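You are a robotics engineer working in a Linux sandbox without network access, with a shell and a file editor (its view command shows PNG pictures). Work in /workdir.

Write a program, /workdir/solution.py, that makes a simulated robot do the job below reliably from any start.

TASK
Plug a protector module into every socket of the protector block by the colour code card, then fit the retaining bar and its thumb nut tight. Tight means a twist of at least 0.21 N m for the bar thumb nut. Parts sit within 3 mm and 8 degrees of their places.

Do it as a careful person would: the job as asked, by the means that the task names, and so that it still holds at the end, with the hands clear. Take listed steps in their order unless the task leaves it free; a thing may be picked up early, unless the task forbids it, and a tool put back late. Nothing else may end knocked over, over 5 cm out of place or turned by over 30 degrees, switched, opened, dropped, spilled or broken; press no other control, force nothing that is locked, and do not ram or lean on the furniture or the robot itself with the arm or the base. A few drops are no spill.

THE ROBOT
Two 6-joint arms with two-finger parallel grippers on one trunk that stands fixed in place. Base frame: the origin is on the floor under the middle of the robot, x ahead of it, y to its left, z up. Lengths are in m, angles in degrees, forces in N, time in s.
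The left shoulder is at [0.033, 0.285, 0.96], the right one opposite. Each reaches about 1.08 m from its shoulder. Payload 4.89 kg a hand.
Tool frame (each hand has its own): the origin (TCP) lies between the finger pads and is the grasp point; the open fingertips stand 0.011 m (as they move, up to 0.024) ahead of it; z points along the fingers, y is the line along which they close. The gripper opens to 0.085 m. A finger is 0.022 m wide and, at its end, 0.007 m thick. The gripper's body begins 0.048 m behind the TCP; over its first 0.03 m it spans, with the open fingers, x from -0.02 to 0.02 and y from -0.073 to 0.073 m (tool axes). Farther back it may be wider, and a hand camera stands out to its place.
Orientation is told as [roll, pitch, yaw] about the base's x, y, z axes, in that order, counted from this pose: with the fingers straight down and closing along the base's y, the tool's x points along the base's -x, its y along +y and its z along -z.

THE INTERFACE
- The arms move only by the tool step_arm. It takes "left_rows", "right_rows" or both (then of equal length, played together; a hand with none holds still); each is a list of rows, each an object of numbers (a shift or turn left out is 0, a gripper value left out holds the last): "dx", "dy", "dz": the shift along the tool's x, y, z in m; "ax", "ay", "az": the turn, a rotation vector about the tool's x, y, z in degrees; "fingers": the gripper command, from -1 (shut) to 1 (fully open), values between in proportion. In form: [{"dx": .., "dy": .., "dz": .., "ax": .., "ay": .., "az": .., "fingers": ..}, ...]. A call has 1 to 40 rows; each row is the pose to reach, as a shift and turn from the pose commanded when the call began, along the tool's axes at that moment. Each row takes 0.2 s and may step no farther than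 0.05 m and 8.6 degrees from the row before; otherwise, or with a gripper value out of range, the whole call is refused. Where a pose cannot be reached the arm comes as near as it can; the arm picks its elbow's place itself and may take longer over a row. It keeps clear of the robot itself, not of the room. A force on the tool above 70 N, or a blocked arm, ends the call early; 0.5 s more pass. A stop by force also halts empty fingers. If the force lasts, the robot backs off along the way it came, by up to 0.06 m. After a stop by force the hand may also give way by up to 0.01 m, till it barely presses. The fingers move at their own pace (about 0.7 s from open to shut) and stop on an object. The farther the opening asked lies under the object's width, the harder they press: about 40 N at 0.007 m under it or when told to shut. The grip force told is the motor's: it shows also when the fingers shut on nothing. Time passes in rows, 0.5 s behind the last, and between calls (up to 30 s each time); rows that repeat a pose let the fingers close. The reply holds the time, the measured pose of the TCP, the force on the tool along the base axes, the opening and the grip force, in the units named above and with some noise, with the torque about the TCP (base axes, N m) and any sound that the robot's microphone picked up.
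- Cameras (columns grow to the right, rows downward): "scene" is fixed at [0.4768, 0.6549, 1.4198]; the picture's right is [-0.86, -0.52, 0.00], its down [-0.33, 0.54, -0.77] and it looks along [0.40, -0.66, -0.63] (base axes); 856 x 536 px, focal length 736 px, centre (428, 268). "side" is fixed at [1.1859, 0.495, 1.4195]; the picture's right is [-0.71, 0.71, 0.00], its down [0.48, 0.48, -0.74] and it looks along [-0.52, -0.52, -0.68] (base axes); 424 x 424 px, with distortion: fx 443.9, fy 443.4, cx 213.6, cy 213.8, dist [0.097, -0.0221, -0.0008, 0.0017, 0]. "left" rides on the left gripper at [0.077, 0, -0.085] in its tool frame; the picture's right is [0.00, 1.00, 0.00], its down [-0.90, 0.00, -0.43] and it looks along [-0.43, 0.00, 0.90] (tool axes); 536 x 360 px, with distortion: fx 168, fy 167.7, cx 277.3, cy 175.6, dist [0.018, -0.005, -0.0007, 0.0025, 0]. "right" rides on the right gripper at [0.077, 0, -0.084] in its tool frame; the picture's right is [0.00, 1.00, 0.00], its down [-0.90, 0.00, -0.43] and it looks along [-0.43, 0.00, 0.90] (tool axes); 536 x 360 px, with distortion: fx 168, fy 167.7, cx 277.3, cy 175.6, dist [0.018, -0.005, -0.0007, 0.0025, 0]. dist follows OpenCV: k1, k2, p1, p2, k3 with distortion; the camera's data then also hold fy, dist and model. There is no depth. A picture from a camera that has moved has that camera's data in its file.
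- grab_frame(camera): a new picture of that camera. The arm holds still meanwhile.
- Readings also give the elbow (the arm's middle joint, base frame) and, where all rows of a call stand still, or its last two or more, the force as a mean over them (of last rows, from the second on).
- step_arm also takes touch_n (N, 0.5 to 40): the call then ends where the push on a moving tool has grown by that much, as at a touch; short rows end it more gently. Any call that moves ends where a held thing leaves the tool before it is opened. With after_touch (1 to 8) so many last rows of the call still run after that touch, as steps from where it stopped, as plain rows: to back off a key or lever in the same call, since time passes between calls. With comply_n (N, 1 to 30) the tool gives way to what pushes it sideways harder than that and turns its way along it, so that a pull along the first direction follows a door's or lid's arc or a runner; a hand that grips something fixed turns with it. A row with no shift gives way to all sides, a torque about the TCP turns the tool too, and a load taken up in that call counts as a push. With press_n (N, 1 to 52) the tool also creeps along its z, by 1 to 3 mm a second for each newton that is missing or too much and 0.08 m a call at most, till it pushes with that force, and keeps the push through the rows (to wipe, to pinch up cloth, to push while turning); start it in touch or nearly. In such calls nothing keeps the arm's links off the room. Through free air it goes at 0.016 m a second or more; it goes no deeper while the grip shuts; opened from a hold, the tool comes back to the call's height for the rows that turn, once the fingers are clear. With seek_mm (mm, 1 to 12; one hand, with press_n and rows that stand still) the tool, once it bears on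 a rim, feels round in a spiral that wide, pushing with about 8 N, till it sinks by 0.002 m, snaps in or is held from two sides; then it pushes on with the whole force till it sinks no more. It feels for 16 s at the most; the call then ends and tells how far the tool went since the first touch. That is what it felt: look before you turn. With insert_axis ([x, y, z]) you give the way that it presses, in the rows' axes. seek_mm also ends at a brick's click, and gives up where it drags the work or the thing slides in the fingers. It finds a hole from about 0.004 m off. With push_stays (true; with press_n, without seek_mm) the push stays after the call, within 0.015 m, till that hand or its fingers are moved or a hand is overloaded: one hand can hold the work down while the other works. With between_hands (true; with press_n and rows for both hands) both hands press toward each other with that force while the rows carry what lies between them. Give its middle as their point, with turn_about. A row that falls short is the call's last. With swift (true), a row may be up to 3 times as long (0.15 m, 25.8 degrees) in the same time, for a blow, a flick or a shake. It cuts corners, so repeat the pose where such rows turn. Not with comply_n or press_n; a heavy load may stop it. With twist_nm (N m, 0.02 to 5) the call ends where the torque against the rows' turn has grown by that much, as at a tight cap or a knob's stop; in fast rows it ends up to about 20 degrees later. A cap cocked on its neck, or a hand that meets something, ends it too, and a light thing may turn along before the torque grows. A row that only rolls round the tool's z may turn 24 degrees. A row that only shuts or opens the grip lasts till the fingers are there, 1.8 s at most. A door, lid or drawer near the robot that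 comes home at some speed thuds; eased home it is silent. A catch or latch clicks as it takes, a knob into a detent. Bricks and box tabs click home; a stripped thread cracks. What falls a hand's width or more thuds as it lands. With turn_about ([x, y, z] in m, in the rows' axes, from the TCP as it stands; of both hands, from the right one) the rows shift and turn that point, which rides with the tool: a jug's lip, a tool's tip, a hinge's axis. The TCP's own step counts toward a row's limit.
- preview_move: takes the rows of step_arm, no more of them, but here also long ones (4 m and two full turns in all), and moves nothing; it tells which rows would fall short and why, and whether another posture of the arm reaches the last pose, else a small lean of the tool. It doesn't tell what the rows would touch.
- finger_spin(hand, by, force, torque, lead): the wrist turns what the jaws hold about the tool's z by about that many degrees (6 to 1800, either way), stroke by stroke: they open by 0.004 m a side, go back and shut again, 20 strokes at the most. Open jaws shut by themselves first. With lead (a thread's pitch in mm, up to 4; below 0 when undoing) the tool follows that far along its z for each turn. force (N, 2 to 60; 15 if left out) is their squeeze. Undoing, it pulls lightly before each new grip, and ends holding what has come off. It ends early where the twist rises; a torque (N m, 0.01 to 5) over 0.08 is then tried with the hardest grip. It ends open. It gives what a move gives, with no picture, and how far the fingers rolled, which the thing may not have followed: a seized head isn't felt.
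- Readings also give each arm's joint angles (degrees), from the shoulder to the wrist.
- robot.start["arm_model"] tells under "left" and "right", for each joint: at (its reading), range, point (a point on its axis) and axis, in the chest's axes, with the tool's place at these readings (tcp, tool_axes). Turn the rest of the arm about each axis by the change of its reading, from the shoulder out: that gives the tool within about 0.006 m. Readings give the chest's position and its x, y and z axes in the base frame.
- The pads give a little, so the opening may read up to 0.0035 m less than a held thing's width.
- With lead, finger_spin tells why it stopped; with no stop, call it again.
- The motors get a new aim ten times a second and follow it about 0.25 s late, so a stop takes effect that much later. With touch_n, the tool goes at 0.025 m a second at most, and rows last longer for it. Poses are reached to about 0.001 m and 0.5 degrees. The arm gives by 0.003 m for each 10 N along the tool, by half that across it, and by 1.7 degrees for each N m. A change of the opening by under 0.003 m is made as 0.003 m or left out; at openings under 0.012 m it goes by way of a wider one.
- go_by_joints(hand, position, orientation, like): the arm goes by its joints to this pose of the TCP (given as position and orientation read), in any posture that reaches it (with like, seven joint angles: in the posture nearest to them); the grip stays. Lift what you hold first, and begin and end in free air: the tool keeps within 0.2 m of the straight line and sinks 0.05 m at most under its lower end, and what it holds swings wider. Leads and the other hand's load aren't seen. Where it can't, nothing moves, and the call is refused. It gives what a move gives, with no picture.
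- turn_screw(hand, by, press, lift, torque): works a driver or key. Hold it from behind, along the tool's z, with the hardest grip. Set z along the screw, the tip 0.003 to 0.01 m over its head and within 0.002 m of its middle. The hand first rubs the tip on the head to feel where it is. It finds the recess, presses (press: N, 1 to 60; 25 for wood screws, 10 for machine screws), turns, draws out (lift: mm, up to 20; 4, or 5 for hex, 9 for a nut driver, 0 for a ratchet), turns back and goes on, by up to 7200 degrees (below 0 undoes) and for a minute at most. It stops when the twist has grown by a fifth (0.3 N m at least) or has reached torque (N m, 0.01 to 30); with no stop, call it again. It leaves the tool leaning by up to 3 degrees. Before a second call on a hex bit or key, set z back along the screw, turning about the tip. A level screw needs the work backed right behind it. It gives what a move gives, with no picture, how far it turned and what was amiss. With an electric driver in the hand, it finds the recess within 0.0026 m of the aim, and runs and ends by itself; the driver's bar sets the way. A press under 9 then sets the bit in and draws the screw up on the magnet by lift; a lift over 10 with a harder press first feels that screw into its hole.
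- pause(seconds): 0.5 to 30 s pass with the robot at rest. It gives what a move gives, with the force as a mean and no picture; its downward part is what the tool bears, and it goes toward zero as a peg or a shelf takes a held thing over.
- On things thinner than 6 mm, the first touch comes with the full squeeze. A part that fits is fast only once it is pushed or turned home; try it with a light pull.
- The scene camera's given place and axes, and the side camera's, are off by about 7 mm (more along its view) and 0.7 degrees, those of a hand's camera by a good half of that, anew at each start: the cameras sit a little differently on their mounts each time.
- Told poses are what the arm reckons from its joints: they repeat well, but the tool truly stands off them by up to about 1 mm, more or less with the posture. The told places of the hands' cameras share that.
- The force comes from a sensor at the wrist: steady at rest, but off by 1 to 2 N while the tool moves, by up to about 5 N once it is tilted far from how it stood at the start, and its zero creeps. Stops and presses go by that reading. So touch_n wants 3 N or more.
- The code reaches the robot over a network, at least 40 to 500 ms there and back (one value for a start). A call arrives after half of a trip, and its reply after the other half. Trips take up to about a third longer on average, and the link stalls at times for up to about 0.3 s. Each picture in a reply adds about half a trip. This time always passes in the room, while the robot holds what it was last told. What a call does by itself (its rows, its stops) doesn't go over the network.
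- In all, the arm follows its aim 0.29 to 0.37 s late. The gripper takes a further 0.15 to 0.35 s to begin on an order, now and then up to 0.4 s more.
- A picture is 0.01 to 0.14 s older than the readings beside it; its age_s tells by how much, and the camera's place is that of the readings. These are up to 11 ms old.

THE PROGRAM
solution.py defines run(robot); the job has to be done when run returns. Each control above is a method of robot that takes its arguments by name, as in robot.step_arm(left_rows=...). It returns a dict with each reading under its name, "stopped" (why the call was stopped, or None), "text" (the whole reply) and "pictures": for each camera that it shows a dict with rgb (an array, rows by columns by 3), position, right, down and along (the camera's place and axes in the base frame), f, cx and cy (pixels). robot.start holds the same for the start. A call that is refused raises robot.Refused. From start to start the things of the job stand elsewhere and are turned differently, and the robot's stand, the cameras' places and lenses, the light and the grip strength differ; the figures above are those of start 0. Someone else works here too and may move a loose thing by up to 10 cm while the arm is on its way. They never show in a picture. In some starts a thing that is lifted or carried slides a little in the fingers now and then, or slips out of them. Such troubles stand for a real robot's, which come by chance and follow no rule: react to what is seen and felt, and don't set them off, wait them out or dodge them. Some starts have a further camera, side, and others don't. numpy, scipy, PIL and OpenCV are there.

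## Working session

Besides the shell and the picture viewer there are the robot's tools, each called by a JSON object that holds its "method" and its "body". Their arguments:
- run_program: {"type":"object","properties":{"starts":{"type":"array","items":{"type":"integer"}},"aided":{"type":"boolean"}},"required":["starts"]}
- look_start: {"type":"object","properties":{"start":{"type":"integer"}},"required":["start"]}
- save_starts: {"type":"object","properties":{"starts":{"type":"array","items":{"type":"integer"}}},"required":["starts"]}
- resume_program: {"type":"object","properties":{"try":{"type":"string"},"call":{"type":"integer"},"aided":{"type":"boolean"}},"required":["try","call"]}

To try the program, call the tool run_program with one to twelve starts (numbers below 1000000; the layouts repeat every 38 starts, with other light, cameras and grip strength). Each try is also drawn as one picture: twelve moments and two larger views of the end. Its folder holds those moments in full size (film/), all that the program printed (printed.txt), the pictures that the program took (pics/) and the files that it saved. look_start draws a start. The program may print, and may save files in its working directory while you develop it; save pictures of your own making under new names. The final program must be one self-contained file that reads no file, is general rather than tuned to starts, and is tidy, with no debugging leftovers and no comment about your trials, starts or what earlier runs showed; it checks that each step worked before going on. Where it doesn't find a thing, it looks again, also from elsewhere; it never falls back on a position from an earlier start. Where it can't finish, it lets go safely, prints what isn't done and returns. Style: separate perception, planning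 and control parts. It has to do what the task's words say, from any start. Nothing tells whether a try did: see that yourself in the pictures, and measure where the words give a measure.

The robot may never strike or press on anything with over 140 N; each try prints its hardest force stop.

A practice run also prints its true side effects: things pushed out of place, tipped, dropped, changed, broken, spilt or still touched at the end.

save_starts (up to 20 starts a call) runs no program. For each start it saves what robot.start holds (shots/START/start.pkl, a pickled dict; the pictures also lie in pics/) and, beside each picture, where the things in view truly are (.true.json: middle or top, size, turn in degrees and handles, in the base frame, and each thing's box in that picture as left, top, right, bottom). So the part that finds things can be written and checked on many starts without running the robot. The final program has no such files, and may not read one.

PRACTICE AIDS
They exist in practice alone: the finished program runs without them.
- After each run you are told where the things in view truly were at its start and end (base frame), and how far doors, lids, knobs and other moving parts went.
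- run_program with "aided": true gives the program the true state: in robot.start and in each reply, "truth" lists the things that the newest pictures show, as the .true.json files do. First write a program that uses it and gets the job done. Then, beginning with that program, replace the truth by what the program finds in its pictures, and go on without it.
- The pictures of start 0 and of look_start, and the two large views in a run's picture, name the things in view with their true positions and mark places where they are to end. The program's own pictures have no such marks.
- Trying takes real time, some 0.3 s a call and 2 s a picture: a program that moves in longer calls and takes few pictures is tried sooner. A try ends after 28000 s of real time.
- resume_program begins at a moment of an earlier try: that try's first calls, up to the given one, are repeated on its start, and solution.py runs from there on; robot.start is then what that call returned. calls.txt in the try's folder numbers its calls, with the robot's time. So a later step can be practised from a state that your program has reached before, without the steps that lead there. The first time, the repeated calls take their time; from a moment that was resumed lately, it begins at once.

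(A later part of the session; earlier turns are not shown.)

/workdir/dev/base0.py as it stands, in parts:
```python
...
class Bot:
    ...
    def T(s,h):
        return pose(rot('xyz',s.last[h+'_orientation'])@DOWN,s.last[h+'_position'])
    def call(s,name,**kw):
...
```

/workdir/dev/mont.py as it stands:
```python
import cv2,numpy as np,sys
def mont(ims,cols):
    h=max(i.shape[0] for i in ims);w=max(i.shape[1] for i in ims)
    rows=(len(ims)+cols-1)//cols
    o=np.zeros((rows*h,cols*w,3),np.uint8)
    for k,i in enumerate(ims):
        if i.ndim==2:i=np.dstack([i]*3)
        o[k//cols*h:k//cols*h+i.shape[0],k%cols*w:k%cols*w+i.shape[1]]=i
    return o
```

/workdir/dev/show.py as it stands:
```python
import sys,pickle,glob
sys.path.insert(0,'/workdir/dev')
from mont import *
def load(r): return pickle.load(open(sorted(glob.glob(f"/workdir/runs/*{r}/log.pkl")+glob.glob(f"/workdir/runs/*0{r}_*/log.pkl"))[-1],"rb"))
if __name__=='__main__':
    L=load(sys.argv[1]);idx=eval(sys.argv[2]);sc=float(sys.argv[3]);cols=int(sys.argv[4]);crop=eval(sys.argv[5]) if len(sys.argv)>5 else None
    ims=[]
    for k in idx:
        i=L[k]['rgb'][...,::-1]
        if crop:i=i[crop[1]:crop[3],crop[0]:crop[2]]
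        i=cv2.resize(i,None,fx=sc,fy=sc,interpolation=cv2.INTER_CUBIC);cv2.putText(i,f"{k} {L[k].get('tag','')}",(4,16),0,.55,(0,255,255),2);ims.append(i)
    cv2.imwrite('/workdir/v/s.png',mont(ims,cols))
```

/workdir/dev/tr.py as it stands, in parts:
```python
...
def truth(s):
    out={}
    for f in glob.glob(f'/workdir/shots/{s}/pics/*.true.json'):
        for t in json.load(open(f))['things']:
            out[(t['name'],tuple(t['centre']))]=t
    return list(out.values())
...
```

```bash
mkdir -p /workdir/src; cd /workdir/src
cat > 10_geometry.py <<'E'
"""Fill a protector block by its colour code card, then fit the retaining bar and thumb nut.

The file has five parts: geometry and the dimensions of the parts, perception (pictures to
poses), planning (poses to grasps and paths), control (paths to robot calls) and the job.
Lengths are in metres and angles in degrees; a pose is a 4 x 4 matrix in the base frame.
"""
import itertools
from dataclasses import dataclass, field

import cv2
import numpy as np
from numpy.linalg import inv, norm
from scipy.optimize import least_squares
from scipy.spatial.transform import Rotation

MM = 0.001
HANDS = ("left", "right")
OTHER = {"left": "right", "right": "left"}


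class Trouble(Exception):
    """A step did not work out."""


# ======================================================================================
# Geometry
# ======================================================================================

def shift(x=0.0, y=0.0, z=0.0):
    pose = np.eye(4)
    pose[:3, 3] = x, y, z
    return pose


def turn(axis, degrees):
    i, j = {"x": (1, 2), "y": (2, 0), "z": (0, 1)}[axis]
    cos, sin = np.cos(np.radians(degrees)), np.sin(np.radians(degrees))
    pose = np.eye(4)
    pose[i, i], pose[i, j], pose[j, i], pose[j, j] = cos, -sin, sin, cos
    return pose


def motion(vector):
    """The pose for a shift and a rotation vector (in radians)."""
    pose = shift(*vector[:3])
    pose[:3, :3] = cv2.Rodrigues(np.array(vector[3:6], float))[0]
    return pose


def motion_of(pose):
    return np.r_[pose[:3, 3], Rotation.from_matrix(pose[:3, :3]).as_rotvec()]


def level(x, y, z, yaw):
    return shift(x, y, z) @ turn("z", yaw)


def yaw_of(pose):
    return np.degrees(np.arctan2(pose[1, 0], pose[0, 0]))


def raised(pose, height):
    return shift(z=height) @ pose


def apply(pose, points):
    return np.asarray(points, float) @ pose[:3, :3].T + pose[:3, 3]


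def distance(a, b):
    return norm(a[:3, 3] - b[:3, 3])


def angle(a, b):
    return np.degrees(norm(motion_of(inv(a) @ b)[3:]))


def between(a, b, share):
    return a @ motion(share * motion_of(inv(a) @ b))


class Boxes:
    """A solid, as a union of oriented boxes."""

    SIGNS = np.array(list(itertools.product((-1, 1), repeat=3)), float)

    def __init__(self, poses=(), halves=()):
        self.poses = np.array(poses, float).reshape(-1, 4, 4)
        self.halves = np.array(halves, float).reshape(-1, 3)

    def __add__(self, other):
        return Boxes(np.r_[self.poses, other.poses], np.r_[self.halves, other.halves])

    def at(self, pose):
        return Boxes(pose @ self.poses, self.halves)

    def grown(self, margin):
        return Boxes(self.poses, self.halves + margin)

    def corners(self):
        local = self.SIGNS * self.halves[:, None]
        return local @ self.poses[:, :3, :3].transpose(0, 2, 1) + self.poses[:, None, :3, 3]

    def hit(self, origin, rays):
        """How far along each ray the solid begins; infinity where the ray misses it."""
        rays = np.asarray(rays, np.float32)
        flat = rays.reshape(-1, 3).T
        nearest = np.full(flat.shape[1], np.inf, np.float32)
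        for pose, half in zip(self.poses.astype(np.float32), self.halves):
            start = (origin - pose[:3, 3]) @ pose[:3, :3]
            slope = 1 / (pose[:3, :3].T @ flat + np.float32(1e-9))
            low = np.float32(-half - start)[:, None] * slope
            high = np.float32(half - start)[:, None] * slope
            enter, leave = np.minimum(low, high).max(0), np.maximum(low, high).min(0)
            np.minimum(nearest, enter, out=nearest, where=(enter < leave) & (leave > 0))
        return nearest.reshape(rays.shape[:-1])

    def gap(self, other, limit=0.03):
        """The gap to another solid, up to a limit, by separating axes; negative in overlap."""
        offsets = other.poses[None, :, :3, 3] - self.poses[:, None, :3, 3]
        extents = [(np.abs(s.poses[:, :3, :3]) @ s.halves[..., None])[..., 0]
                   for s in (self, other)]
        i, j = np.nonzero((np.abs(offsets) < extents[0][:, None] + extents[1] + limit).all(2))
        if not len(i):
            return limit
        faces = np.concatenate([self.poses[i, :3, :3], other.poses[j, :3, :3]], 2)
        normals = faces.transpose(0, 2, 1)
        crossed = np.cross(normals[:, :3, None], normals[:, None, 3:]).reshape(-1, 9, 3)
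        lengths = norm(crossed, axis=2, keepdims=True)
        crossed = np.where(lengths > 1e-3, crossed / (lengths + 1e-12), normals[:, :1])
        axes = np.concatenate([normals, crossed], 1)
        spans = np.abs(axes @ faces) @ np.c_[self.halves[i], other.halves[j]][..., None]
        return min(limit, (np.abs(axes @ offsets[i, j, :, None]) - spans).max(1).min())


def box(x, y, z):
    """A box from its extents in mm; each is a (low, high) pair, or a size about zero."""
    ends = np.array([e if isinstance(e, tuple) else (-e / 2, e / 2) for e in (x, y, z)]) * MM
    return Boxes(shift(*ends.mean(1)), np.abs(ends[:, 1] - ends[:, 0]) / 2)


def drum(diameter, z):
    """A twelve-sided prism about the z axis, in mm."""
    slab = box(diameter, diameter * np.tan(np.pi / 12), z)
    return union(slab.at(turn("z", yaw)) for yaw in range(0, 180, 30))


def union(solids):
    return sum(solids, Boxes())


def pair(solid):
    return solid + solid.at(turn("z", 180))


E
cat > 15_parts.py <<'E'
# ---- The parts, each in its own frame ----

BENCH_HEIGHT = 0.74  # nominal; measured again together with the block

# Block: the origin is the middle of its top face, x runs along the rows of sockets.
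BLOCK_HEIGHT = 24 * MM
BLOCK_FACE = (214 * MM, 106 * MM)
SOCKETS = [shift((column - 2.5) * 34 * MM, row * 19 * MM)
           for row in (1, -1) for column in range(6)]
BLOCK_POSTS = union((box(12, 12, (-20, 21)) + box(6, 6, (21, 36))).at(shift(x * MM))
                    for x in (-115, 0, 115))
BLOCK = box(250, 120, (-24, -20)) + box(214, 106, (-20, 0)) + BLOCK_POSTS

# Card: the origin is on the bench under the middle of its leaning face.
CARD_FACE = shift(z=51 * MM) @ turn("x", 55)
CARD_SIZE = (220 * MM, 120 * MM)
CARD = box(220, 120, (-3, 0)).at(CARD_FACE) + box(220, (0, 36), (0, 48))

# The tool frame when the fingers point straight down.
DOWN = turn("y", 180)
FULLY_OPEN = 0.085


def fingertip(opening):
    """How far the fingertips stand ahead of the TCP; they swing on a parallel linkage."""
    return 0.05715 * np.sqrt(1 - (opening / 0.1143 - 0.096) ** 2) - 0.0328


def finger_solid(opening):
    inner, tip = opening / 2 / MM, fingertip(opening) / MM
    return pair(box(22, (inner, inner + 7.5), (tip - 38, tip))
                + box(22, (inner, inner + 13.3), (tip - 38, tip - 5.7)))


def palm_solid(opening):
    inner, tip = opening / 2 / MM, fingertip(opening) / MM
    knuckle = box(28, (inner, inner + 31), (tip - 52, tip - 33))
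    link = box(39, (-7, 32), (-4, 60)).at(
        shift(0, 13 * MM, -79 * MM) @ turn("x", -np.degrees(np.arcsin(opening / 0.1143 - 0.096))))
    crank = box(22, (20, 70), (-88, -47))
    return pair(knuckle + link + crank) + box(76, 86, (-150, -72))


def hand_solid(opening):
    """The whole hand; all but the fingers is made larger, to keep it well clear."""
    camera = box((40, 106), 36, (-128, -75))
    wrist = box((-62, -30), 40, (-135, -72)) + box(86, 86, (-300, -150))
    return finger_solid(opening) + (palm_solid(opening) + camera + wrist).grown(3 * MM)


E
cat > 20_picture.py <<'E'
# ======================================================================================
# Perception
# ======================================================================================

def blur(image, sigma):
    return cv2.GaussianBlur(image, (0, 0), sigma)


def sample(image, pixels):
    pixels = np.asarray(pixels, np.float32)
    return cv2.remap(image, pixels[..., 0], pixels[..., 1], cv2.INTER_CUBIC,
                     borderMode=cv2.BORDER_REPLICATE)


class Picture:
    """A camera picture. For a hand camera, its pose is the tool's pose times the mount."""

    def __init__(self, data, hand=None, tool=None, opening=None, mounts=None):
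        self.hand, self.tool, self.opening, self.mounts = hand, tool, opening, mounts
        self.told = np.eye(4)
        self.told[:3] = np.array([data[k] for k in ("right", "down", "along", "position")]).T
        self.focal = np.array([data["f"], data.get("fy", data["f"])], float)
        self.centre = np.array([data["cx"], data["cy"]], float)
        self.lens = np.array(data.get("dist", np.zeros(5)), float)
        self.rgb = np.asarray(data["rgb"])[..., :3].astype(np.float32)
        self.tone = np.log(self.rgb.mean(2) + 12)
        self.size = np.array(self.tone.shape[::-1])

    @property
    def pose(self):
        return self.told if self.hand is None else self.tool @ self.mounts[self.hand]

    @property
    def eye(self):
        return self.pose[:3, 3]

    def project(self, points):
        local = apply(inv(self.pose), points)
        depth = np.maximum(local[..., 2], 1e-4)
        x, y = np.clip(local[..., 0] / depth, -2, 2), np.clip(local[..., 1] / depth, -1.5, 1.5)
        k1, k2, p1, p2, k3 = self.lens
        r = x * x + y * y
        gain = 1 + r * (k1 + r * (k2 + r * k3))
        bent = np.stack([x * gain + 2 * p1 * x * y + p2 * (r + 2 * x * x),
                         y * gain + 2 * p2 * x * y + p1 * (r + 2 * y * y)], -1)
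        return bent * self.focal + self.centre

    def rays(self, pixels):
        pixels = np.asarray(pixels, float)
        bent = ((pixels - self.centre) / self.focal).reshape(-1, 1, 2)
        flat = cv2.undistortPoints(bent, np.eye(3), self.lens).reshape(pixels.shape)
        return np.concatenate([flat, np.ones_like(flat[..., :1])], -1) @ self.pose[:3, :3].T

    def on_level(self, pixels, height):
        """Where the pixels' rays meet a level plane."""
        rays = self.rays(pixels)
        return self.eye + rays * (height - self.eye[2]) / np.minimum(rays[..., 2:], -1e-3)

    def shows(self, points, screens=Boxes(), margin=2 * MM):
        """Which points are in the frame and hidden neither by the own hand nor the screens."""
        pixels = self.project(points)
        if self.hand is not None:
            own = finger_solid(self.opening).grown(margin) + palm_solid(self.opening).grown(2 * MM)
            screens = screens + own.at(self.tool)
        inside = ((pixels > 2) & (pixels < self.size - 3)).all(-1)
        return inside & (screens.hit(self.eye, np.asarray(points) - self.eye) > 0.995)

    def flattened(self, plane, size, step, screens=Boxes(), image=None):
        """The picture drawn on a plane (x to the right, y up), and where that is seen."""
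        columns, rows = round(size[0] / step), round(size[1] / step)
        x, y = np.meshgrid(np.arange(columns) - (columns - 1) / 2,
                           (rows - 1) / 2 - np.arange(rows))
        points = apply(plane, np.stack([x, y, 0 * x], -1) * step)
        seen = self.shows(points[1::3, 1::3], screens).astype(np.float32)
        seen = cv2.resize(seen, (columns, rows)) > 0.9
        return sample(self.tone if image is None else image, self.project(points)), seen


class Drawing:
    """A flat pattern, drawn in mm about its middle in the layout of Picture.flattened."""

    FINE = 4

    def __init__(self, size, step, background=0.0):
        self.shape = (round(size[0] / step), round(size[1] / step))
        self.scale = self.FINE * MM / step
        self.canvas = np.full((self.shape[1] * self.FINE, self.shape[0] * self.FINE),
                              background, np.float32)

    def fill(self, x, y, width, height, ink):
        """Fills a rectangle with a number or with a picture."""
        middle = np.array(self.canvas.shape[::-1]) / 2 + np.array([x, -y]) * self.scale
        half = np.array([width, height]) * self.scale / 2
        (left, top), (right, bottom) = np.round([middle - half, middle + half]).astype(int)
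        if isinstance(ink, np.ndarray):
            ink = cv2.resize(ink, (right - left, bottom - top), interpolation=cv2.INTER_AREA)
        self.canvas[top:bottom, left:right] = ink

    def image(self):
        return cv2.resize(self.canvas, self.shape, interpolation=cv2.INTER_AREA)


def lettering(text):
    """The text in bold sans-serif strokes, cropped to its ink."""
    sheet = np.zeros((120, 70 * len(text) + 40), np.uint8)
    left = 20
    for letter in text:
        glyph = np.zeros((120, 120), np.uint8)
        cv2.putText(glyph, letter, (20, 90), cv2.FONT_HERSHEY_SIMPLEX, 2, 255, 8)
        inked = np.flatnonzero(glyph.any(0))
        glyph = glyph[:, inked[0]:inked[-1] + 1] if len(inked) else glyph[:, :12]
        snug = 3 if letter in "AVT" else 0
        sheet[:, left - snug:left - snug + glyph.shape[1]] |= glyph
        left += glyph.shape[1] + 7 - 2 * snug
    x, y, width, height = cv2.boundingRect(sheet)
    return sheet[y:y + height, x:x + width].astype(np.float32) / 255


def detail(image, seen, fine, coarse):
    """A band-pass of the seen part of an image; zero elsewhere."""
    weight = np.ones(image.shape, np.float32) * seen
    sharp, smooth = (blur(image * weight, s) / (blur(weight, s) + 1e-4) for s in (fine, coarse))
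    return (sharp - smooth) * weight


def best_match(image, pattern):
    """The best correlation, and the pattern's offset (right, up) there from the middle."""
    scores = cv2.matchTemplate(image, pattern, cv2.TM_CCORR)
    energy = cv2.matchTemplate(image * image, np.ones_like(pattern), cv2.TM_CCORR)
    scores /= np.sqrt(np.maximum(energy, 0.2 * energy.mean()) * np.sum(pattern ** 2) + 1e-12)
    _, score, _, (column, row) = cv2.minMaxLoc(scores)
    offset = np.array([column, row]) - (np.array(scores.shape[::-1]) - 1) / 2
    for axis, line in enumerate((scores[row, max(column - 1, 0):column + 2],
                                 scores[max(row - 1, 0):row + 2, column])):
        if len(line) == 3:
            offset[axis] += (line[2] - line[0]) / (2 * (2 * line[1] - line[0] - line[2]) + 1e-9)
    return score, offset * (1, -1)


def best_turned_match(image, pattern, yaws):
    """As best_match, over turns of the pattern; gives the turn as well."""
    side = int(np.hypot(*pattern.shape)) + 2
    middle = (np.array(pattern.shape[::-1]) - 1) / 2
    image = np.pad(image, side // 4)
    power, best = image * image, (-1.0, np.zeros(2), 0.0)
    for yaw in yaws:
        warp = cv2.getRotationMatrix2D(tuple(middle), float(yaw), 1)
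        warp[:, 2] += (side - 1) / 2 - middle
        turned, area = (cv2.warpAffine(p, warp, (side, side))
                        for p in (pattern, np.ones_like(pattern)))
        energy = cv2.matchTemplate(power, area, cv2.TM_CCORR)
        energy = np.maximum(energy, 0.3 * energy.mean()) * np.sum(turned ** 2)
        scores = cv2.matchTemplate(image, turned, cv2.TM_CCORR) / np.sqrt(energy + 1e-12)
        _, score, _, place = cv2.minMaxLoc(scores)
        if score > best[0]:
            best = score, (place - (np.array(scores.shape[::-1]) - 1) / 2) * (1, -1), yaw
    return best


E
cat > 22_block.py <<'E'
# ---- The block, and the hand cameras' mounts as measured on it ----

SERVICES = ("VOICE", "DATA", "ALARM", "SPARE")


def label_places(socket):
    """Where a socket's number and service word are printed, in mm."""
    x, y = socket[:2, 3] / MM
    return ((x, 47.3), (x, 36.1)) if y > 0 else ((x, -35.8), (x, -47.0))


def draw_socket(drawing, x, y):
    drawing.fill(x, y, 23.8, 17.8, -0.35)
    drawing.fill(x, y, 22.6, 16.6, -0.05)
    for slot in (-4.5, 4.5):
        drawing.fill(x + slot, y, 3.2, 7, -1.0)


def block_pattern(step):
    drawing = Drawing((0.26, 0.13), step, -0.15)
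    drawing.fill(0, 0, 240, 112, -0.6)
    drawing.fill(0, 0, *np.divide(BLOCK_FACE, MM), 0.0)
    for number, socket in enumerate(SOCKETS, 1):
        figure, word = label_places(socket)
        draw_socket(drawing, *socket[:2, 3] / MM)
        drawing.fill(*figure, 6.6 * len(str(number)), 9, -lettering(str(number)))
        drawing.fill(*word, 29.6, 7, -0.5)
    return drawing.image()


def find_block(picture, around, span, yaws=range(-90, 90, 4), step=2 * MM):
    """The block's best pose within a level square about a pose, and how well it matches."""
    view = detail(*picture.flattened(around, (span, span), step), 0.8, 4)
    pattern = detail(block_pattern(step), True, 0.8, 4)
    view, pattern = np.tanh(view / 0.1), np.tanh(pattern / 0.2)
    rough = best_turned_match(view, pattern, yaws)[2]
    finer = [rough + flip + k for flip in (0, 180) for k in range(-3, 4)]
    score, offset, yaw = best_turned_match(view, pattern, finer)
    return score, around @ level(*offset * step, 0, yaw)


def socket_marks(picture, block, slack):
    """Pairs of an empty socket's place on the block and its pixel."""
    step, size = 0.25 * MM, np.array([28, 22]) * MM
    drawing = Drawing(size, step)
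    draw_socket(drawing, 0, 0)
    marks = []
    for socket in SOCKETS:
        place = block @ socket
        tone, seen = picture.flattened(place, size + 2 * slack, step, BLOCK_POSTS.at(block))
        rim = round(slack / step) + 16
        if seen[rim:-rim, rim:-rim].mean() < 0.97:
            continue
        pixel = norm(place[:3, 3] - picture.eye) / picture.focal[0] / step
        score, offset = best_match(detail(tone, seen, 1.5, 10),
                                   detail(blur(drawing.image(), pixel), True, 1.5, 10))
        if score > 0.6:
            marks.append((socket[:3, 3], picture.project(apply(place, [*offset * step, 0]))))
    return marks


def calibrate(pictures, guesses, block):
    """Fits one hand's camera mount and the block's pose to the sockets in its pictures.

    Each picture comes with a guess of where it shows the block. The mount is updated in
    place; the results are the block's pose and the number of pictures that bear it out.
    """
    hand, mounts = pictures[0].hand, pictures[0].mounts
    told = inv(pictures[0].tool) @ pictures[0].told
    marks = [socket_marks(p, guess, 3 * MM) for p, guess in zip(pictures, guesses)]
    views = [(p, *map(np.array, zip(*m))) for p, m in zip(pictures, marks) if len(m) >= 4]
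    if not views:
        return block, 0
    start = level(*block[:2, 3], BENCH_HEIGHT + BLOCK_HEIGHT, yaw_of(block))
    spread = np.array([0.005, 0.005, 0.01, 0.008, 0.008, 0.008, 0.05, 0.05, 0.01, 5])

    def misses(values):
        mounts[hand] = told @ motion(values[:6])
        pose = start @ level(*values[6:])
        return [p.project(apply(pose, points)) - pixels for p, points, pixels in views]

    fit = least_squares(lambda v: np.r_[np.concatenate(misses(v)).ravel() / 0.3, v / spread],
                        np.zeros(10), x_scale=spread, loss="soft_l1")
    sound = sum(np.median(norm(miss, axis=1)) < 0.6 for miss in misses(fit.x))
    return start @ level(*fit.x[6:]), sound


E
cat > 40_kinematics.py <<'E'
# ======================================================================================
# Planning
# ======================================================================================

class Kinematics:
    """One arm in its elbow-up posture, from the robot's arm model."""

    ELBOW_STRAIGHTEST = 12

    def __init__(self, model, chest):
        used = [0, 1, 3, 4, 5, 6]
        self.zero = np.array(model["at"])[used]
        self.limits = np.array(model["range"])[used] + (4, -4)
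        self.limits[2, 0] = self.ELBOW_STRAIGHTEST
        self.limits[4] = 20, 160
        points = (np.array(model["point"]) + chest)[used]
        axes = np.array(model["axis"])[used]
        self.mirror = np.array([1, np.sign(axes[0, 2]), 1])
        self.base = points[0]
        self.upper, self.fore = (norm(np.cross(points[k + 1] - points[k], axes[1])) for k in (1, 2))
        self.aside = abs((points[4] - self.base) @ axes[1])
        self.ahead = abs((points[5] - points[4]) @ axes[4])
        self.length = abs((np.array(model["tcp"]) + chest - points[4]) @ axes[5])

    def joints(self, poses):
        """The joint angles for tool poses; not a number where the arm cannot reach."""
        poses = np.asarray(poses)
        x, z = poses[..., :3, 0] * self.mirror, poses[..., :3, 2] * self.mirror
        wrist = (poses[..., :3, 3] - self.base) * self.mirror - self.length * z
        with np.errstate(invalid="ignore", divide="ignore"):
            pan = (np.arctan2(wrist[..., 1], wrist[..., 0])
                   - np.arcsin(self.aside / norm(wrist[..., :2], axis=-1)))
            outward = np.stack([np.cos(pan), np.sin(pan), 0 * pan], -1)
            across = np.stack([-np.sin(pan), np.cos(pan), 0 * pan], -1)
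            link = np.cross(z, across)
            link /= norm(link, axis=-1, keepdims=True)
            end = wrist - self.ahead * link
            far, high = (end * outward).sum(-1), end[..., 2]
            elbow = np.arccos((far ** 2 + high ** 2 - self.upper ** 2 - self.fore ** 2)
                              / (2 * self.upper * self.fore))
            lift = np.arctan2(far, high) - np.arctan2(self.fore * np.sin(elbow),
                                                      self.upper + self.fore * np.cos(elbow))
            pitch = lift + elbow + np.arctan2(link[..., 2], (link * outward).sum(-1))
            swing = np.arccos((z * across).sum(-1))
            roll = np.arctan2((x * np.cross(link, z)).sum(-1), -(x * link).sum(-1))
        angles = np.degrees(np.stack([pan, lift, elbow, pitch, swing, roll], -1))
        fits = ((angles >= self.limits[:, 0]) & (angles <= self.limits[:, 1])).all(-1)
        return np.where(fits[..., None], angles, np.nan)

    def pose(self, joints):
        pan, lift, elbow, pitch, swing, roll = joints
        pose = (turn("z", pan) @ turn("y", lift) @ shift(z=self.upper) @ turn("y", elbow)
                @ shift(0, self.aside, self.fore) @ turn("y", -pitch) @ shift(self.ahead)
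                @ turn("x", 90 - swing) @ DOWN @ turn("z", roll) @ shift(z=self.length))
        mirror = np.diag([*self.mirror, 1])
        return shift(*self.base) @ mirror @ pose @ mirror

    def strain(self, poses):
        """A cost that grows toward a straight elbow and a wound wrist; infinite out of reach."""
        joints = self.joints(poses)
        cost = (np.maximum(32 - joints[..., 2], 0) ** 2 / 12
                + np.maximum(np.abs(joints[..., 5]) - 110, 0) / 6)
        return np.where(np.isnan(cost), np.inf, cost)


E
cat > 60_control.py <<'E'
# ======================================================================================
# Control
# ======================================================================================

class Rig:
    """The robot's calls in terms of poses. Every move counts from the measured pose."""

    ROW_TIME, MOST_ROWS = 0.2, 40

    def __init__(self, robot):
        self.robot, self.reading = robot, robot.start
        self.sounds = ""
        self.mounts = {}
        for hand in HANDS:
            data = robot.start.get("pictures", {}).get(hand) or self.frame(hand)
            self.mounts[hand] = inv(self.pose(hand)) @ Picture(data).told

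    def call(self, control, **arguments):
        try:
            self.reading = getattr(self.robot, control)(**arguments)
        except self.robot.Refused as refusal:
            raise Trouble(f"the robot refused a move ({refusal})") from refusal
        self.sounds += f" {self.reading.get('heard', '')}"
        return self.reading["stopped"]

    def pose(self, hand):
        roll, pitch, yaw = self.reading[f"{hand}_orientation"]
        return (level(*self.reading[f"{hand}_position"], yaw)
                @ turn("y", pitch) @ turn("x", roll) @ DOWN)

    def joints(self, hand):
        return np.delete(self.reading[f"{hand}_joint angles"], 2)

    def opening(self, hand):
        return float(np.clip(self.reading[f"{hand}_grip_width"], 0, FULLY_OPEN))

    def frame(self, camera):
        return self.robot.grab_frame(camera=camera)["pictures"][camera]

    def picture(self, camera):
        if camera not in HANDS:
            return Picture(self.frame(camera))
        return Picture(self.frame(camera), camera, self.pose(camera), self.opening(camera),
                       self.mounts)

    def play(self, hand, poses, opening=None, **options):
        """Sends one row for each pose; tells why the arm stopped early, if it did."""
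        origin = self.pose(hand)
        for first in range(0, len(poses), self.MOST_ROWS):
            batch, rows = poses[first:first + self.MOST_ROWS], []
            for pose in batch:
                step = motion_of(inv(origin) @ pose)
                values = map(float, np.r_[step[:3], np.degrees(step[3:])])
                rows.append(dict(zip(("dx", "dy", "dz", "ax", "ay", "az"), values)))
                if opening is not None:
                    rows[-1]["fingers"] = float(np.clip(2 * opening / FULLY_OPEN - 1, -1, 1))
            stopped = self.call("step_arm", **{f"{hand}_rows": rows}, **options)
            if stopped:
                return stopped
            origin = batch[-1]
        return None

    def follow(self, hand, path, speed=0.2, opening=None, **options):
        """Moves through the poses of a path, starting and ending softly."""
        path = [self.pose(hand), *path]
        marks = np.cumsum([0] + [max(distance(a, b) / (speed * self.ROW_TIME), angle(a, b) / 8.2,
                                     1e-6) for a, b in zip(path, path[1:])])
        steps = np.r_[0.5, np.ones(max(0, int(np.ceil(marks[-1] - 1.25)))), 0.55, 0.2, 0]
        poses = []
        for mark in np.cumsum(steps) / steps.sum() * marks[-1]:
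            k = min(np.searchsorted(marks, mark), len(path) - 1)
            poses.append(between(path[k - 1], path[k],
                                 (mark - marks[k - 1]) / (marks[k] - marks[k - 1])))
        return self.play(hand, poses, opening, **options)

    def feel(self, hand, goal, force=4, speed=0.02):
        """Moves straight to a pose; tells whether it touched something on the way."""
        start = self.pose(hand)
        count = int(max(distance(start, goal) / (speed * self.ROW_TIME), angle(start, goal) / 4)) + 1
        poses = [between(start, goal, (k + 1) / count) for k in range(count)]
        return bool(self.play(hand, poses, touch_n=force))

    def grip(self, hand, opening):
        self.play(hand, [self.pose(hand)], opening)
        return self.opening(hand)


E
cd ../dev; cat > build.sh <<'E'
#!/bin/bash
cd /workdir; cat src/[0-9]*.py > dev/sol.py
E
chmod +x build.sh; ./build.sh; python3 -c "
from sol import *;from tr import *;import time
d=start(0)
from show import load
for p in load('004_start0')[:12]:
    h=p['cam'];K=Kinematics(d['arm_model'][h],np.array(d['chest position']));q=np.delete(p['last'][h+'_joint angles'],2)
    print((K.joints(p['T'][h])-q).round(1),(motion_of(inv(K.pose(q))@p['T'][h])*1000).round(1))
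for s in range(0,40):
    d=start(s);b=[t for t in truth(s) if t['name']=='protector block'][0];o=[]
    for c in('scene','side','left'):
        t=time.time();sc,T=find_block(Picture(d['pictures'][c]),shift(0.8,0,0.764),1.0,step=2.5*MM);o.append('%.2f %3d %4d'%(sc,1000*norm(T[:2,3]-b['centre'][:2]),(yaw_of(T)-b['yaw']+180)%360-180))
    print(s,' | '.join(o),round(time.time()-t,1))
"
```

```text
[ 0.  0.  0.  0. -0.  0.] [ 0.2 -0.3  0.3  0.3  0.3  0. ]
[ 0.  -0.   0.1  0.1  0.   0. ] [ 0.4  0.   0.3 -0.3 -0.   0. ]
[ 0.  -0.   0.1  0.1  0.   0. ] [-0.1  0.4  0.2  0.3 -0.5 -0. ]
[-0.   0.  -0.  -0.1  0.  -0. ] [ 0.5 -0.1  0.1  1.2  0.6  0. ]
[-0.  0. -0. -0.  0.  0.] [-0.3  0.4  0.1 -0.6 -0.3 -0.4]
[ 0.  -0.   0.  -0.  -0.1 -0. ] [ 0.3 -0.3  0.1  0.7  0.7  0.6]
[ 0.  -0.   0.1  0.  -0.   0. ] [ 0.3  0.2  0.3 -0.3  0.4 -0. ]
[ 0.  -0.  -0.  -0.1  0.   0. ] [ 0.2  0.4 -0.7  0.   0.  -0. ]
[-0.  -0.1  0.1  0.   0.   0. ] [ 0.3  0.4 -0.6  0.6  0.4  0. ]
[ 0.  -0.   0.1  0.1  0.   0. ] [ 0.3 -0.1  0.5  0.6 -0.1 -0. ]
[ 0.  -0.   0.  -0.1  0.  -0.1] [-0.4  0.5 -0.1 -1.2  0.1 -1.7]
[ 0.  0. -0. -0.  0.  0.] [0.3 0.2 0.4 0.2 0.7 0.3]
0 0.42  11   -1 | 0.58   5    0 | 0.42  15    1 0.2
1 0.49  10    0 | 0.76   6    0 | 0.52  10   -1 0.2
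2 0.63   7    0 | 0.61   7    0 | 0.39  15    1 0.2
3 0.34 343  102 | 0.62   9   -1 | 0.60   3   -1 0.2
4 0.60   8    1 | 0.65  10    0 | 0.43   6    1 0.2
5 0.44   7   -1 | 0.63   2    0 | 0.47   9    0 0.2
6 0.49  10   -1 | 0.53  10   -1 | 0.36   6    0 0.2
7 0.34   6    0 | 0.59   6    0 | 0.56   3   -1 0.2
8 0.60  16    0 | 0.46   2    0 | 0.40  10   -1 0.2
9 0.62  10    0 | 0.42   8    0 | 0.51   8    0 0.2
10 0.56  15    0 | 0.65   2    0 | 0.59   5    0 0.2
11 0.44   7    0 | 0.62   9    0 | 0.35 477  -72 0.2
12 0.40 294   -1 | 0.63  12    1 | 0.38   3    0 0.2
13 0.66  22    0 | 0.51  14    0 | 0.39 185   89 0.2
14 0.60  15    1 | 0.47   7   -1 | 0.36  23    1 0.2
15 0.54   2    0 | 0.70   7    1 | 0.54  22    1 0.1
16 0.46   2    1 | 0.68   8   -1 | 0.49   5    1 0.1
17 0.50  28    0 | 0.57   5    0 | 0.54   5    0 0.1
18 0.64  20    0 | 0.54   8    0 | 0.43  10   -1 0.1
19 0.43   3    0 | 0.62   7   -1 | 0.44  12    0 0.1
20 0.40  12    1 | 0.77   5    0 | 0.58  15    1 0.1
21 0.50  14   -1 | 0.56   8   -1 | 0.49   6   -1 0.2
22 0.41  22    1 | 0.46   3    0 | 0.61  10    0 0.2
23 0.60  13    0 | 0.48   5    0 | 0.63   5   -1 0.2
24 0.35  47    1 | 0.71   2    0 | 0.42  17    1 0.2
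25 0.62   5    0 | 0.37  32    1 | 0.43   3    0 0.2
26 0.50   5    0 | 0.64  12    0 | 0.53  10    1 0.2
27 0.49  12    0 | 0.58   5    0 | 0.38  23    1 0.2
28 0.43  15    1 | 0.65   3    0 | 0.53   2   -1 0.2
29 0.38   7    0 | 0.57   5    1 | 0.52   8   -1 0.2
30 0.49   4    0 | 0.52   5   -1 | 0.56   2    0 0.2
31 0.68   0    0 | 0.61   5    0 | 0.46 271   89 0.2
32 0.58   2   -1 | 0.65   2    0 | 0.42   3    0 0.2
33 0.44   7    0 | 0.74   8    0 | 0.56   2    1 0.2
34 0.36 174   92 | 0.75   2    0 | 0.57   7    0 0.2
35 0.52   9    0 | 0.68   5    0 | 0.57   9    1 0.2
36 0.43  13    0 | 0.59   5    1 | 0.53   5    0 0.2
37 0.54   3    0 | 0.60  10    0 | 0.42   5    0 0.2
38 0.66  17    1 | 0.45   3    0 | 0.51   6   -1 0.2
39 0.57   7    0 | 0.61   7    1 | 0.37  18   -1 0.2
```

```bash
cd /workdir/src
cat > 42_planner.py <<'E'
def leaning(toward, degrees):
    """A turn that tips the vertical toward a compass direction."""
    return turn("z", toward) @ turn("y", degrees) @ turn("z", -toward)


class Planner:
    """Finds reachable, collision-free views and paths in the world as it is known."""

    UP = np.array([0.0, 0.0, 1.0])

    def __init__(self, start, world, mounts):
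        chest = np.array(start["chest position"])
        self.arms = {hand: Kinematics(start["arm_model"][hand], chest) for hand in HANDS}
        self.world, self.mounts = world, mounts
        leans = [np.eye(4)] + [leaning(toward, degrees) for toward in range(0, 360, 30)
                               for degrees in (12, 24, 36, 46)]
        self.attitudes = np.array([lean @ turn("z", yaw) @ DOWN
                                   for lean in leans for yaw in range(-180, 180, 15)])

    def rest(self, hand):
        """A pose in front of the hand's own shoulder, out of the other arm's way."""
        arm = self.arms[hand]
        return shift(*arm.base + arm.mirror * (0.42, -0.03, 0.03)) @ DOWN

    def views(self, hand, joints, target, reach, opening, side=UP, yaw=None):
        """Tool poses that show a point from about that far and that side, best first."""
        mount = self.mounts[hand]
        sights = np.array([(turn("y", -down) @ turn("x", aside))[:3, 2]
                           for down in (8, -4, 22) for aside in (0, -22, 22)])
        off_centre = np.degrees(np.arccos(np.clip(sights @ sights[0], -1, 1)))
        poses = np.repeat(self.attitudes[:, None], len(sights), 1)
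        looks = np.einsum("aij,sj->asi", self.attitudes[:, :3, :3], sights)
        poses[..., :3, 3] = target - reach * looks - poses[..., :3, :3] @ mount[:3, 3]
        cost = (np.degrees(np.arccos(np.clip(-looks @ side / norm(side), -1, 1)))
                + 0.6 * off_centre + 0.3 * self.arms[hand].strain(poses)
                + 0.04 * np.nan_to_num(np.abs(self.arms[hand].joints(poses) - joints).max(-1)))
        if yaw is not None:
            facing = np.degrees(np.arctan2(-poses[..., 1, 0], -poses[..., 0, 0]))
            cost += 0.4 * np.abs((facing - yaw + 180) % 360 - 180)
        cost, poses = cost.ravel(), poses.reshape(-1, 4, 4)
        solid, obstacles = hand_solid(opening), self.world.obstacles()
        for k in np.argsort(cost)[:1500]:
            if np.isfinite(cost[k]) and solid.at(poses[k]).gap(obstacles) > 8 * MM:
                yield cost[k], poses[k]

    def path(self, hand, start, goal, solid, ignore=()):
        """The lowest clear way between two poses in free air: up, across and down."""
        obstacles = self.world.obstacles(ignore)
        needed = min(8 * MM, *(solid.at(end).gap(obstacles) - MM for end in (start, goal)))
        top = max(start[2, 3], goal[2, 3])
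        for height in (0, *top + np.array([0, 0.015, 0.03, 0.05, 0.075, 0.1, 0.14])):
            first, last = self.over(hand, start, height), self.over(hand, goal, height)
            legs = self.sweep(hand, start, first), self.sweep(hand, first, last), \
                self.sweep(hand, last, goal)
            way = [pose for leg in legs for pose in leg]
            if all(legs) and all(solid.at(pose).gap(obstacles, 0.01) >= needed for pose in way):
                return way
        raise Trouble(f"the {hand} hand has no clear way")

    def over(self, hand, pose, height):
        """The pose lifted to a height, drawn in toward the shoulder if the reach asks for it."""
        arm, pose = self.arms[hand], raised(pose, max(0, height - pose[2, 3]))
        inward = (arm.base - pose[:3, 3]) * (1, 1, 0)
        for _ in range(12):
            if np.isfinite(arm.strain(pose)):
                break
            pose = shift(*inward / norm(inward) * 8 * MM) @ pose
        return pose

    def sweep(self, hand, start, goal):
        """Close-set poses along the straight line in the joints; none if out of reach."""
        arm = self.arms[hand]
        if distance(start, goal) < 0.02 and angle(start, goal) < 3:
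            return [goal]
        first, last = arm.joints([start, goal], slack=True)
        if np.isnan(first + last).any():
            return []
        count = int(max(distance(start, goal) / 0.01, np.abs(last - first).max() / 4)) + 1
        return [arm.pose(first + (last - first) * k / count) for k in range(1, count)] + [goal]


E
python3 - <<'E'
s=open('40_kinematics.py').read()
s=s.replace('''    ELBOW_STRAIGHTEST = 12

''','''    RESERVE = np.array([4, 4, 10, 4, 4, 4])  # degrees kept from each joint's ends

''').replace('''np.array(model["range"])[used] + (4, -4)
        self.limits[2, 0] = self.ELBOW_STRAIGHTEST
        self.limits[4] = 20, 160''','''np.array(model["range"])[used]
        self.limits[4] = 15, 165''').replace("def joints(self, poses):","def joints(self, poses, slack=False):").replace('''        fits = ((angles >= self.limits[:, 0]) & (angles <= self.limits[:, 1])).all(-1)
''','''        room = np.minimum(angles - self.limits[:, 0], self.limits[:, 1] - angles)
        fits = (room >= (0 if slack else self.RESERVE)).all(-1)
''')
open('40_kinematics.py','w').write(s)
E
cd ../dev; cat > logger.py <<'E'

# ---- development logging ----
import sys as _sys, pickle as _pk, time as _time, traceback as _tb
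_LOG=[];_STATE={'truth':None}
_call0,_pic0,_frame0=Rig.call,Rig.picture,Rig.frame
def _where(): return '>'.join(f.name for f in _tb.extract_stack()[:-2] if f.filename.endswith('solution.py') and not f.name.startswith(('_','<','run')))
def _call(self,control,**kw):
    t=_time.time();s=_call0(self,control,**kw);r=self.reading
    if r.get('truth'):_STATE['truth']=r['truth']
    _STATE['n']=_STATE.get('n',0)+1
    _LOG.append(dict(n=_STATE['n'],kind='call',control=control,kw={k:(v if not k.endswith('_rows') else (len(v),v[-1])) for k,v in kw.items()},where=_where(),real=_time.time()-t,read={k:v for k,v in r.items() if k not in('pictures','text')}))
    return s
def _frame(self,camera):
    r=self.robot.grab_frame(camera=camera);_STATE['n']=_STATE.get('n',0)+1
    if r.get('truth'):_STATE['truth']=r['truth']
    _STATE['data']=r['pictures'][camera];return _STATE['data']
def _pic(self,camera):
    t=_time.time();p=_pic0(self,camera);d=dict(_STATE['data']);d['rgb']=cv2.imencode('.png',d['rgb'])[1]
    _LOG.append(dict(n=_STATE['n'],kind='pic',cam=camera,data=d,tool=p.tool,opening=p.opening,mounts=dict(self.mounts),truth=_STATE['truth'],where=_where(),time=self.reading['time'],real=_time.time()-t,world=_STATE['snap']() if 'snap' in _STATE else None))
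    return p
Rig.call,Rig.picture,Rig.frame=_call,_pic,_frame
_run0=run
def run(robot):
    out=_sys.stdout;_sys.stdout=open('out.txt','w',buffering=1);t=_time.time();_STATE['truth']=robot.start.get('truth')
    _LOG.append(dict(n=0,kind='start',start=robot.start))
    try:_run0(robot)
    except Exception: _tb.print_exc(file=_sys.stdout);raise
    finally:
        print('real',round(_time.time()-t),'cpu',round(_time.process_time()));_pk.dump(_LOG,open('log.pkl','wb'));_sys.stdout=out
E
cat > e4.py <<'E'
class World:
    def obstacles(self,ignore=()): return self.o
def run(robot):
    rig=Rig(robot);w=World();w.o=box(4000,4000,(0,850));P=Planner(robot.start,w,rig.mounts)
    def go(h,T): 
        s=rig.follow(h,P.path(h,rig.pose(h),T,hand_solid(0.085)),0.24);print(h,rig.reading['time'],s,(motion_of(inv(T)@rig.pose(h))*1000).round(1),rig.reading[h+'_orientation'])
    def look(h,t,reach,**kw):
        for c,T in P.views(h,rig.joints(h),np.array(t),reach,0.085,**kw):
            go(h,T);return rig.picture(h)
    tr=lambda n:[t for t in robot.start['truth'] if t['name']==n]
    b=tr('protector block')[0];B=level(*b['centre'][:2],0.764,b['yaw'])
    ups=np.array([t['centre'] for t in tr('protector module') if t['tilt']==0]);H=np.r_[(ups.min(0)+ups.max(0))[:2]/2,0.76]
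    for h in HANDS:
        go(OTHER[h],P.rest(OTHER[h]));pics=[];gs=[];m=1 if h=='left' else -1
        for yaw,side in [(0,(0,0,1)),(-95,(0,0,1)),(0,(-.7,0,1)),(95,(0,0,1)),(30,(0,.6*m,1))]:
            p=look(h,B[:3,3],0.2,side=np.array(side),yaw=yaw);sc,g=find_block(p,B,0.34,range(-8,9,4),MM);pics.append(p);gs.append(g);print(sc,(motion_of(inv(B)@g)*1000).round(1))
        C,n=calibrate(pics,gs,gs[0]);print('CAL',h,n,(1000*(C-B)[:3,3]).round(2),yaw_of(inv(B)@C).round(2),(motion_of(inv(pics[0].told)@pics[0].pose)*1000).round(1))
    for d in [(0,0.09),(-0.06,0),(0,-0.1),(0.07,0)]: look('right',H+(*d,0),0.21)
    w.o=box(4000,4000,(0,796))+box(100,330,(0,845)).at(shift(H[0]+0.125,H[1]+0.30))
    for t in tr('bar thumb nut')+tr('retaining bar')+[t for t in tr('protector module') if t['tilt']>0]:
        look('right',t['centre'],0.16);look('right',t['centre'],0.16,side=np.array([-.4,-.3,1]))
    look('right',H,0.15)
E
./build.sh; cat sol.py e4.py logger.py > ../solution.py
```

```text
(no output)
```

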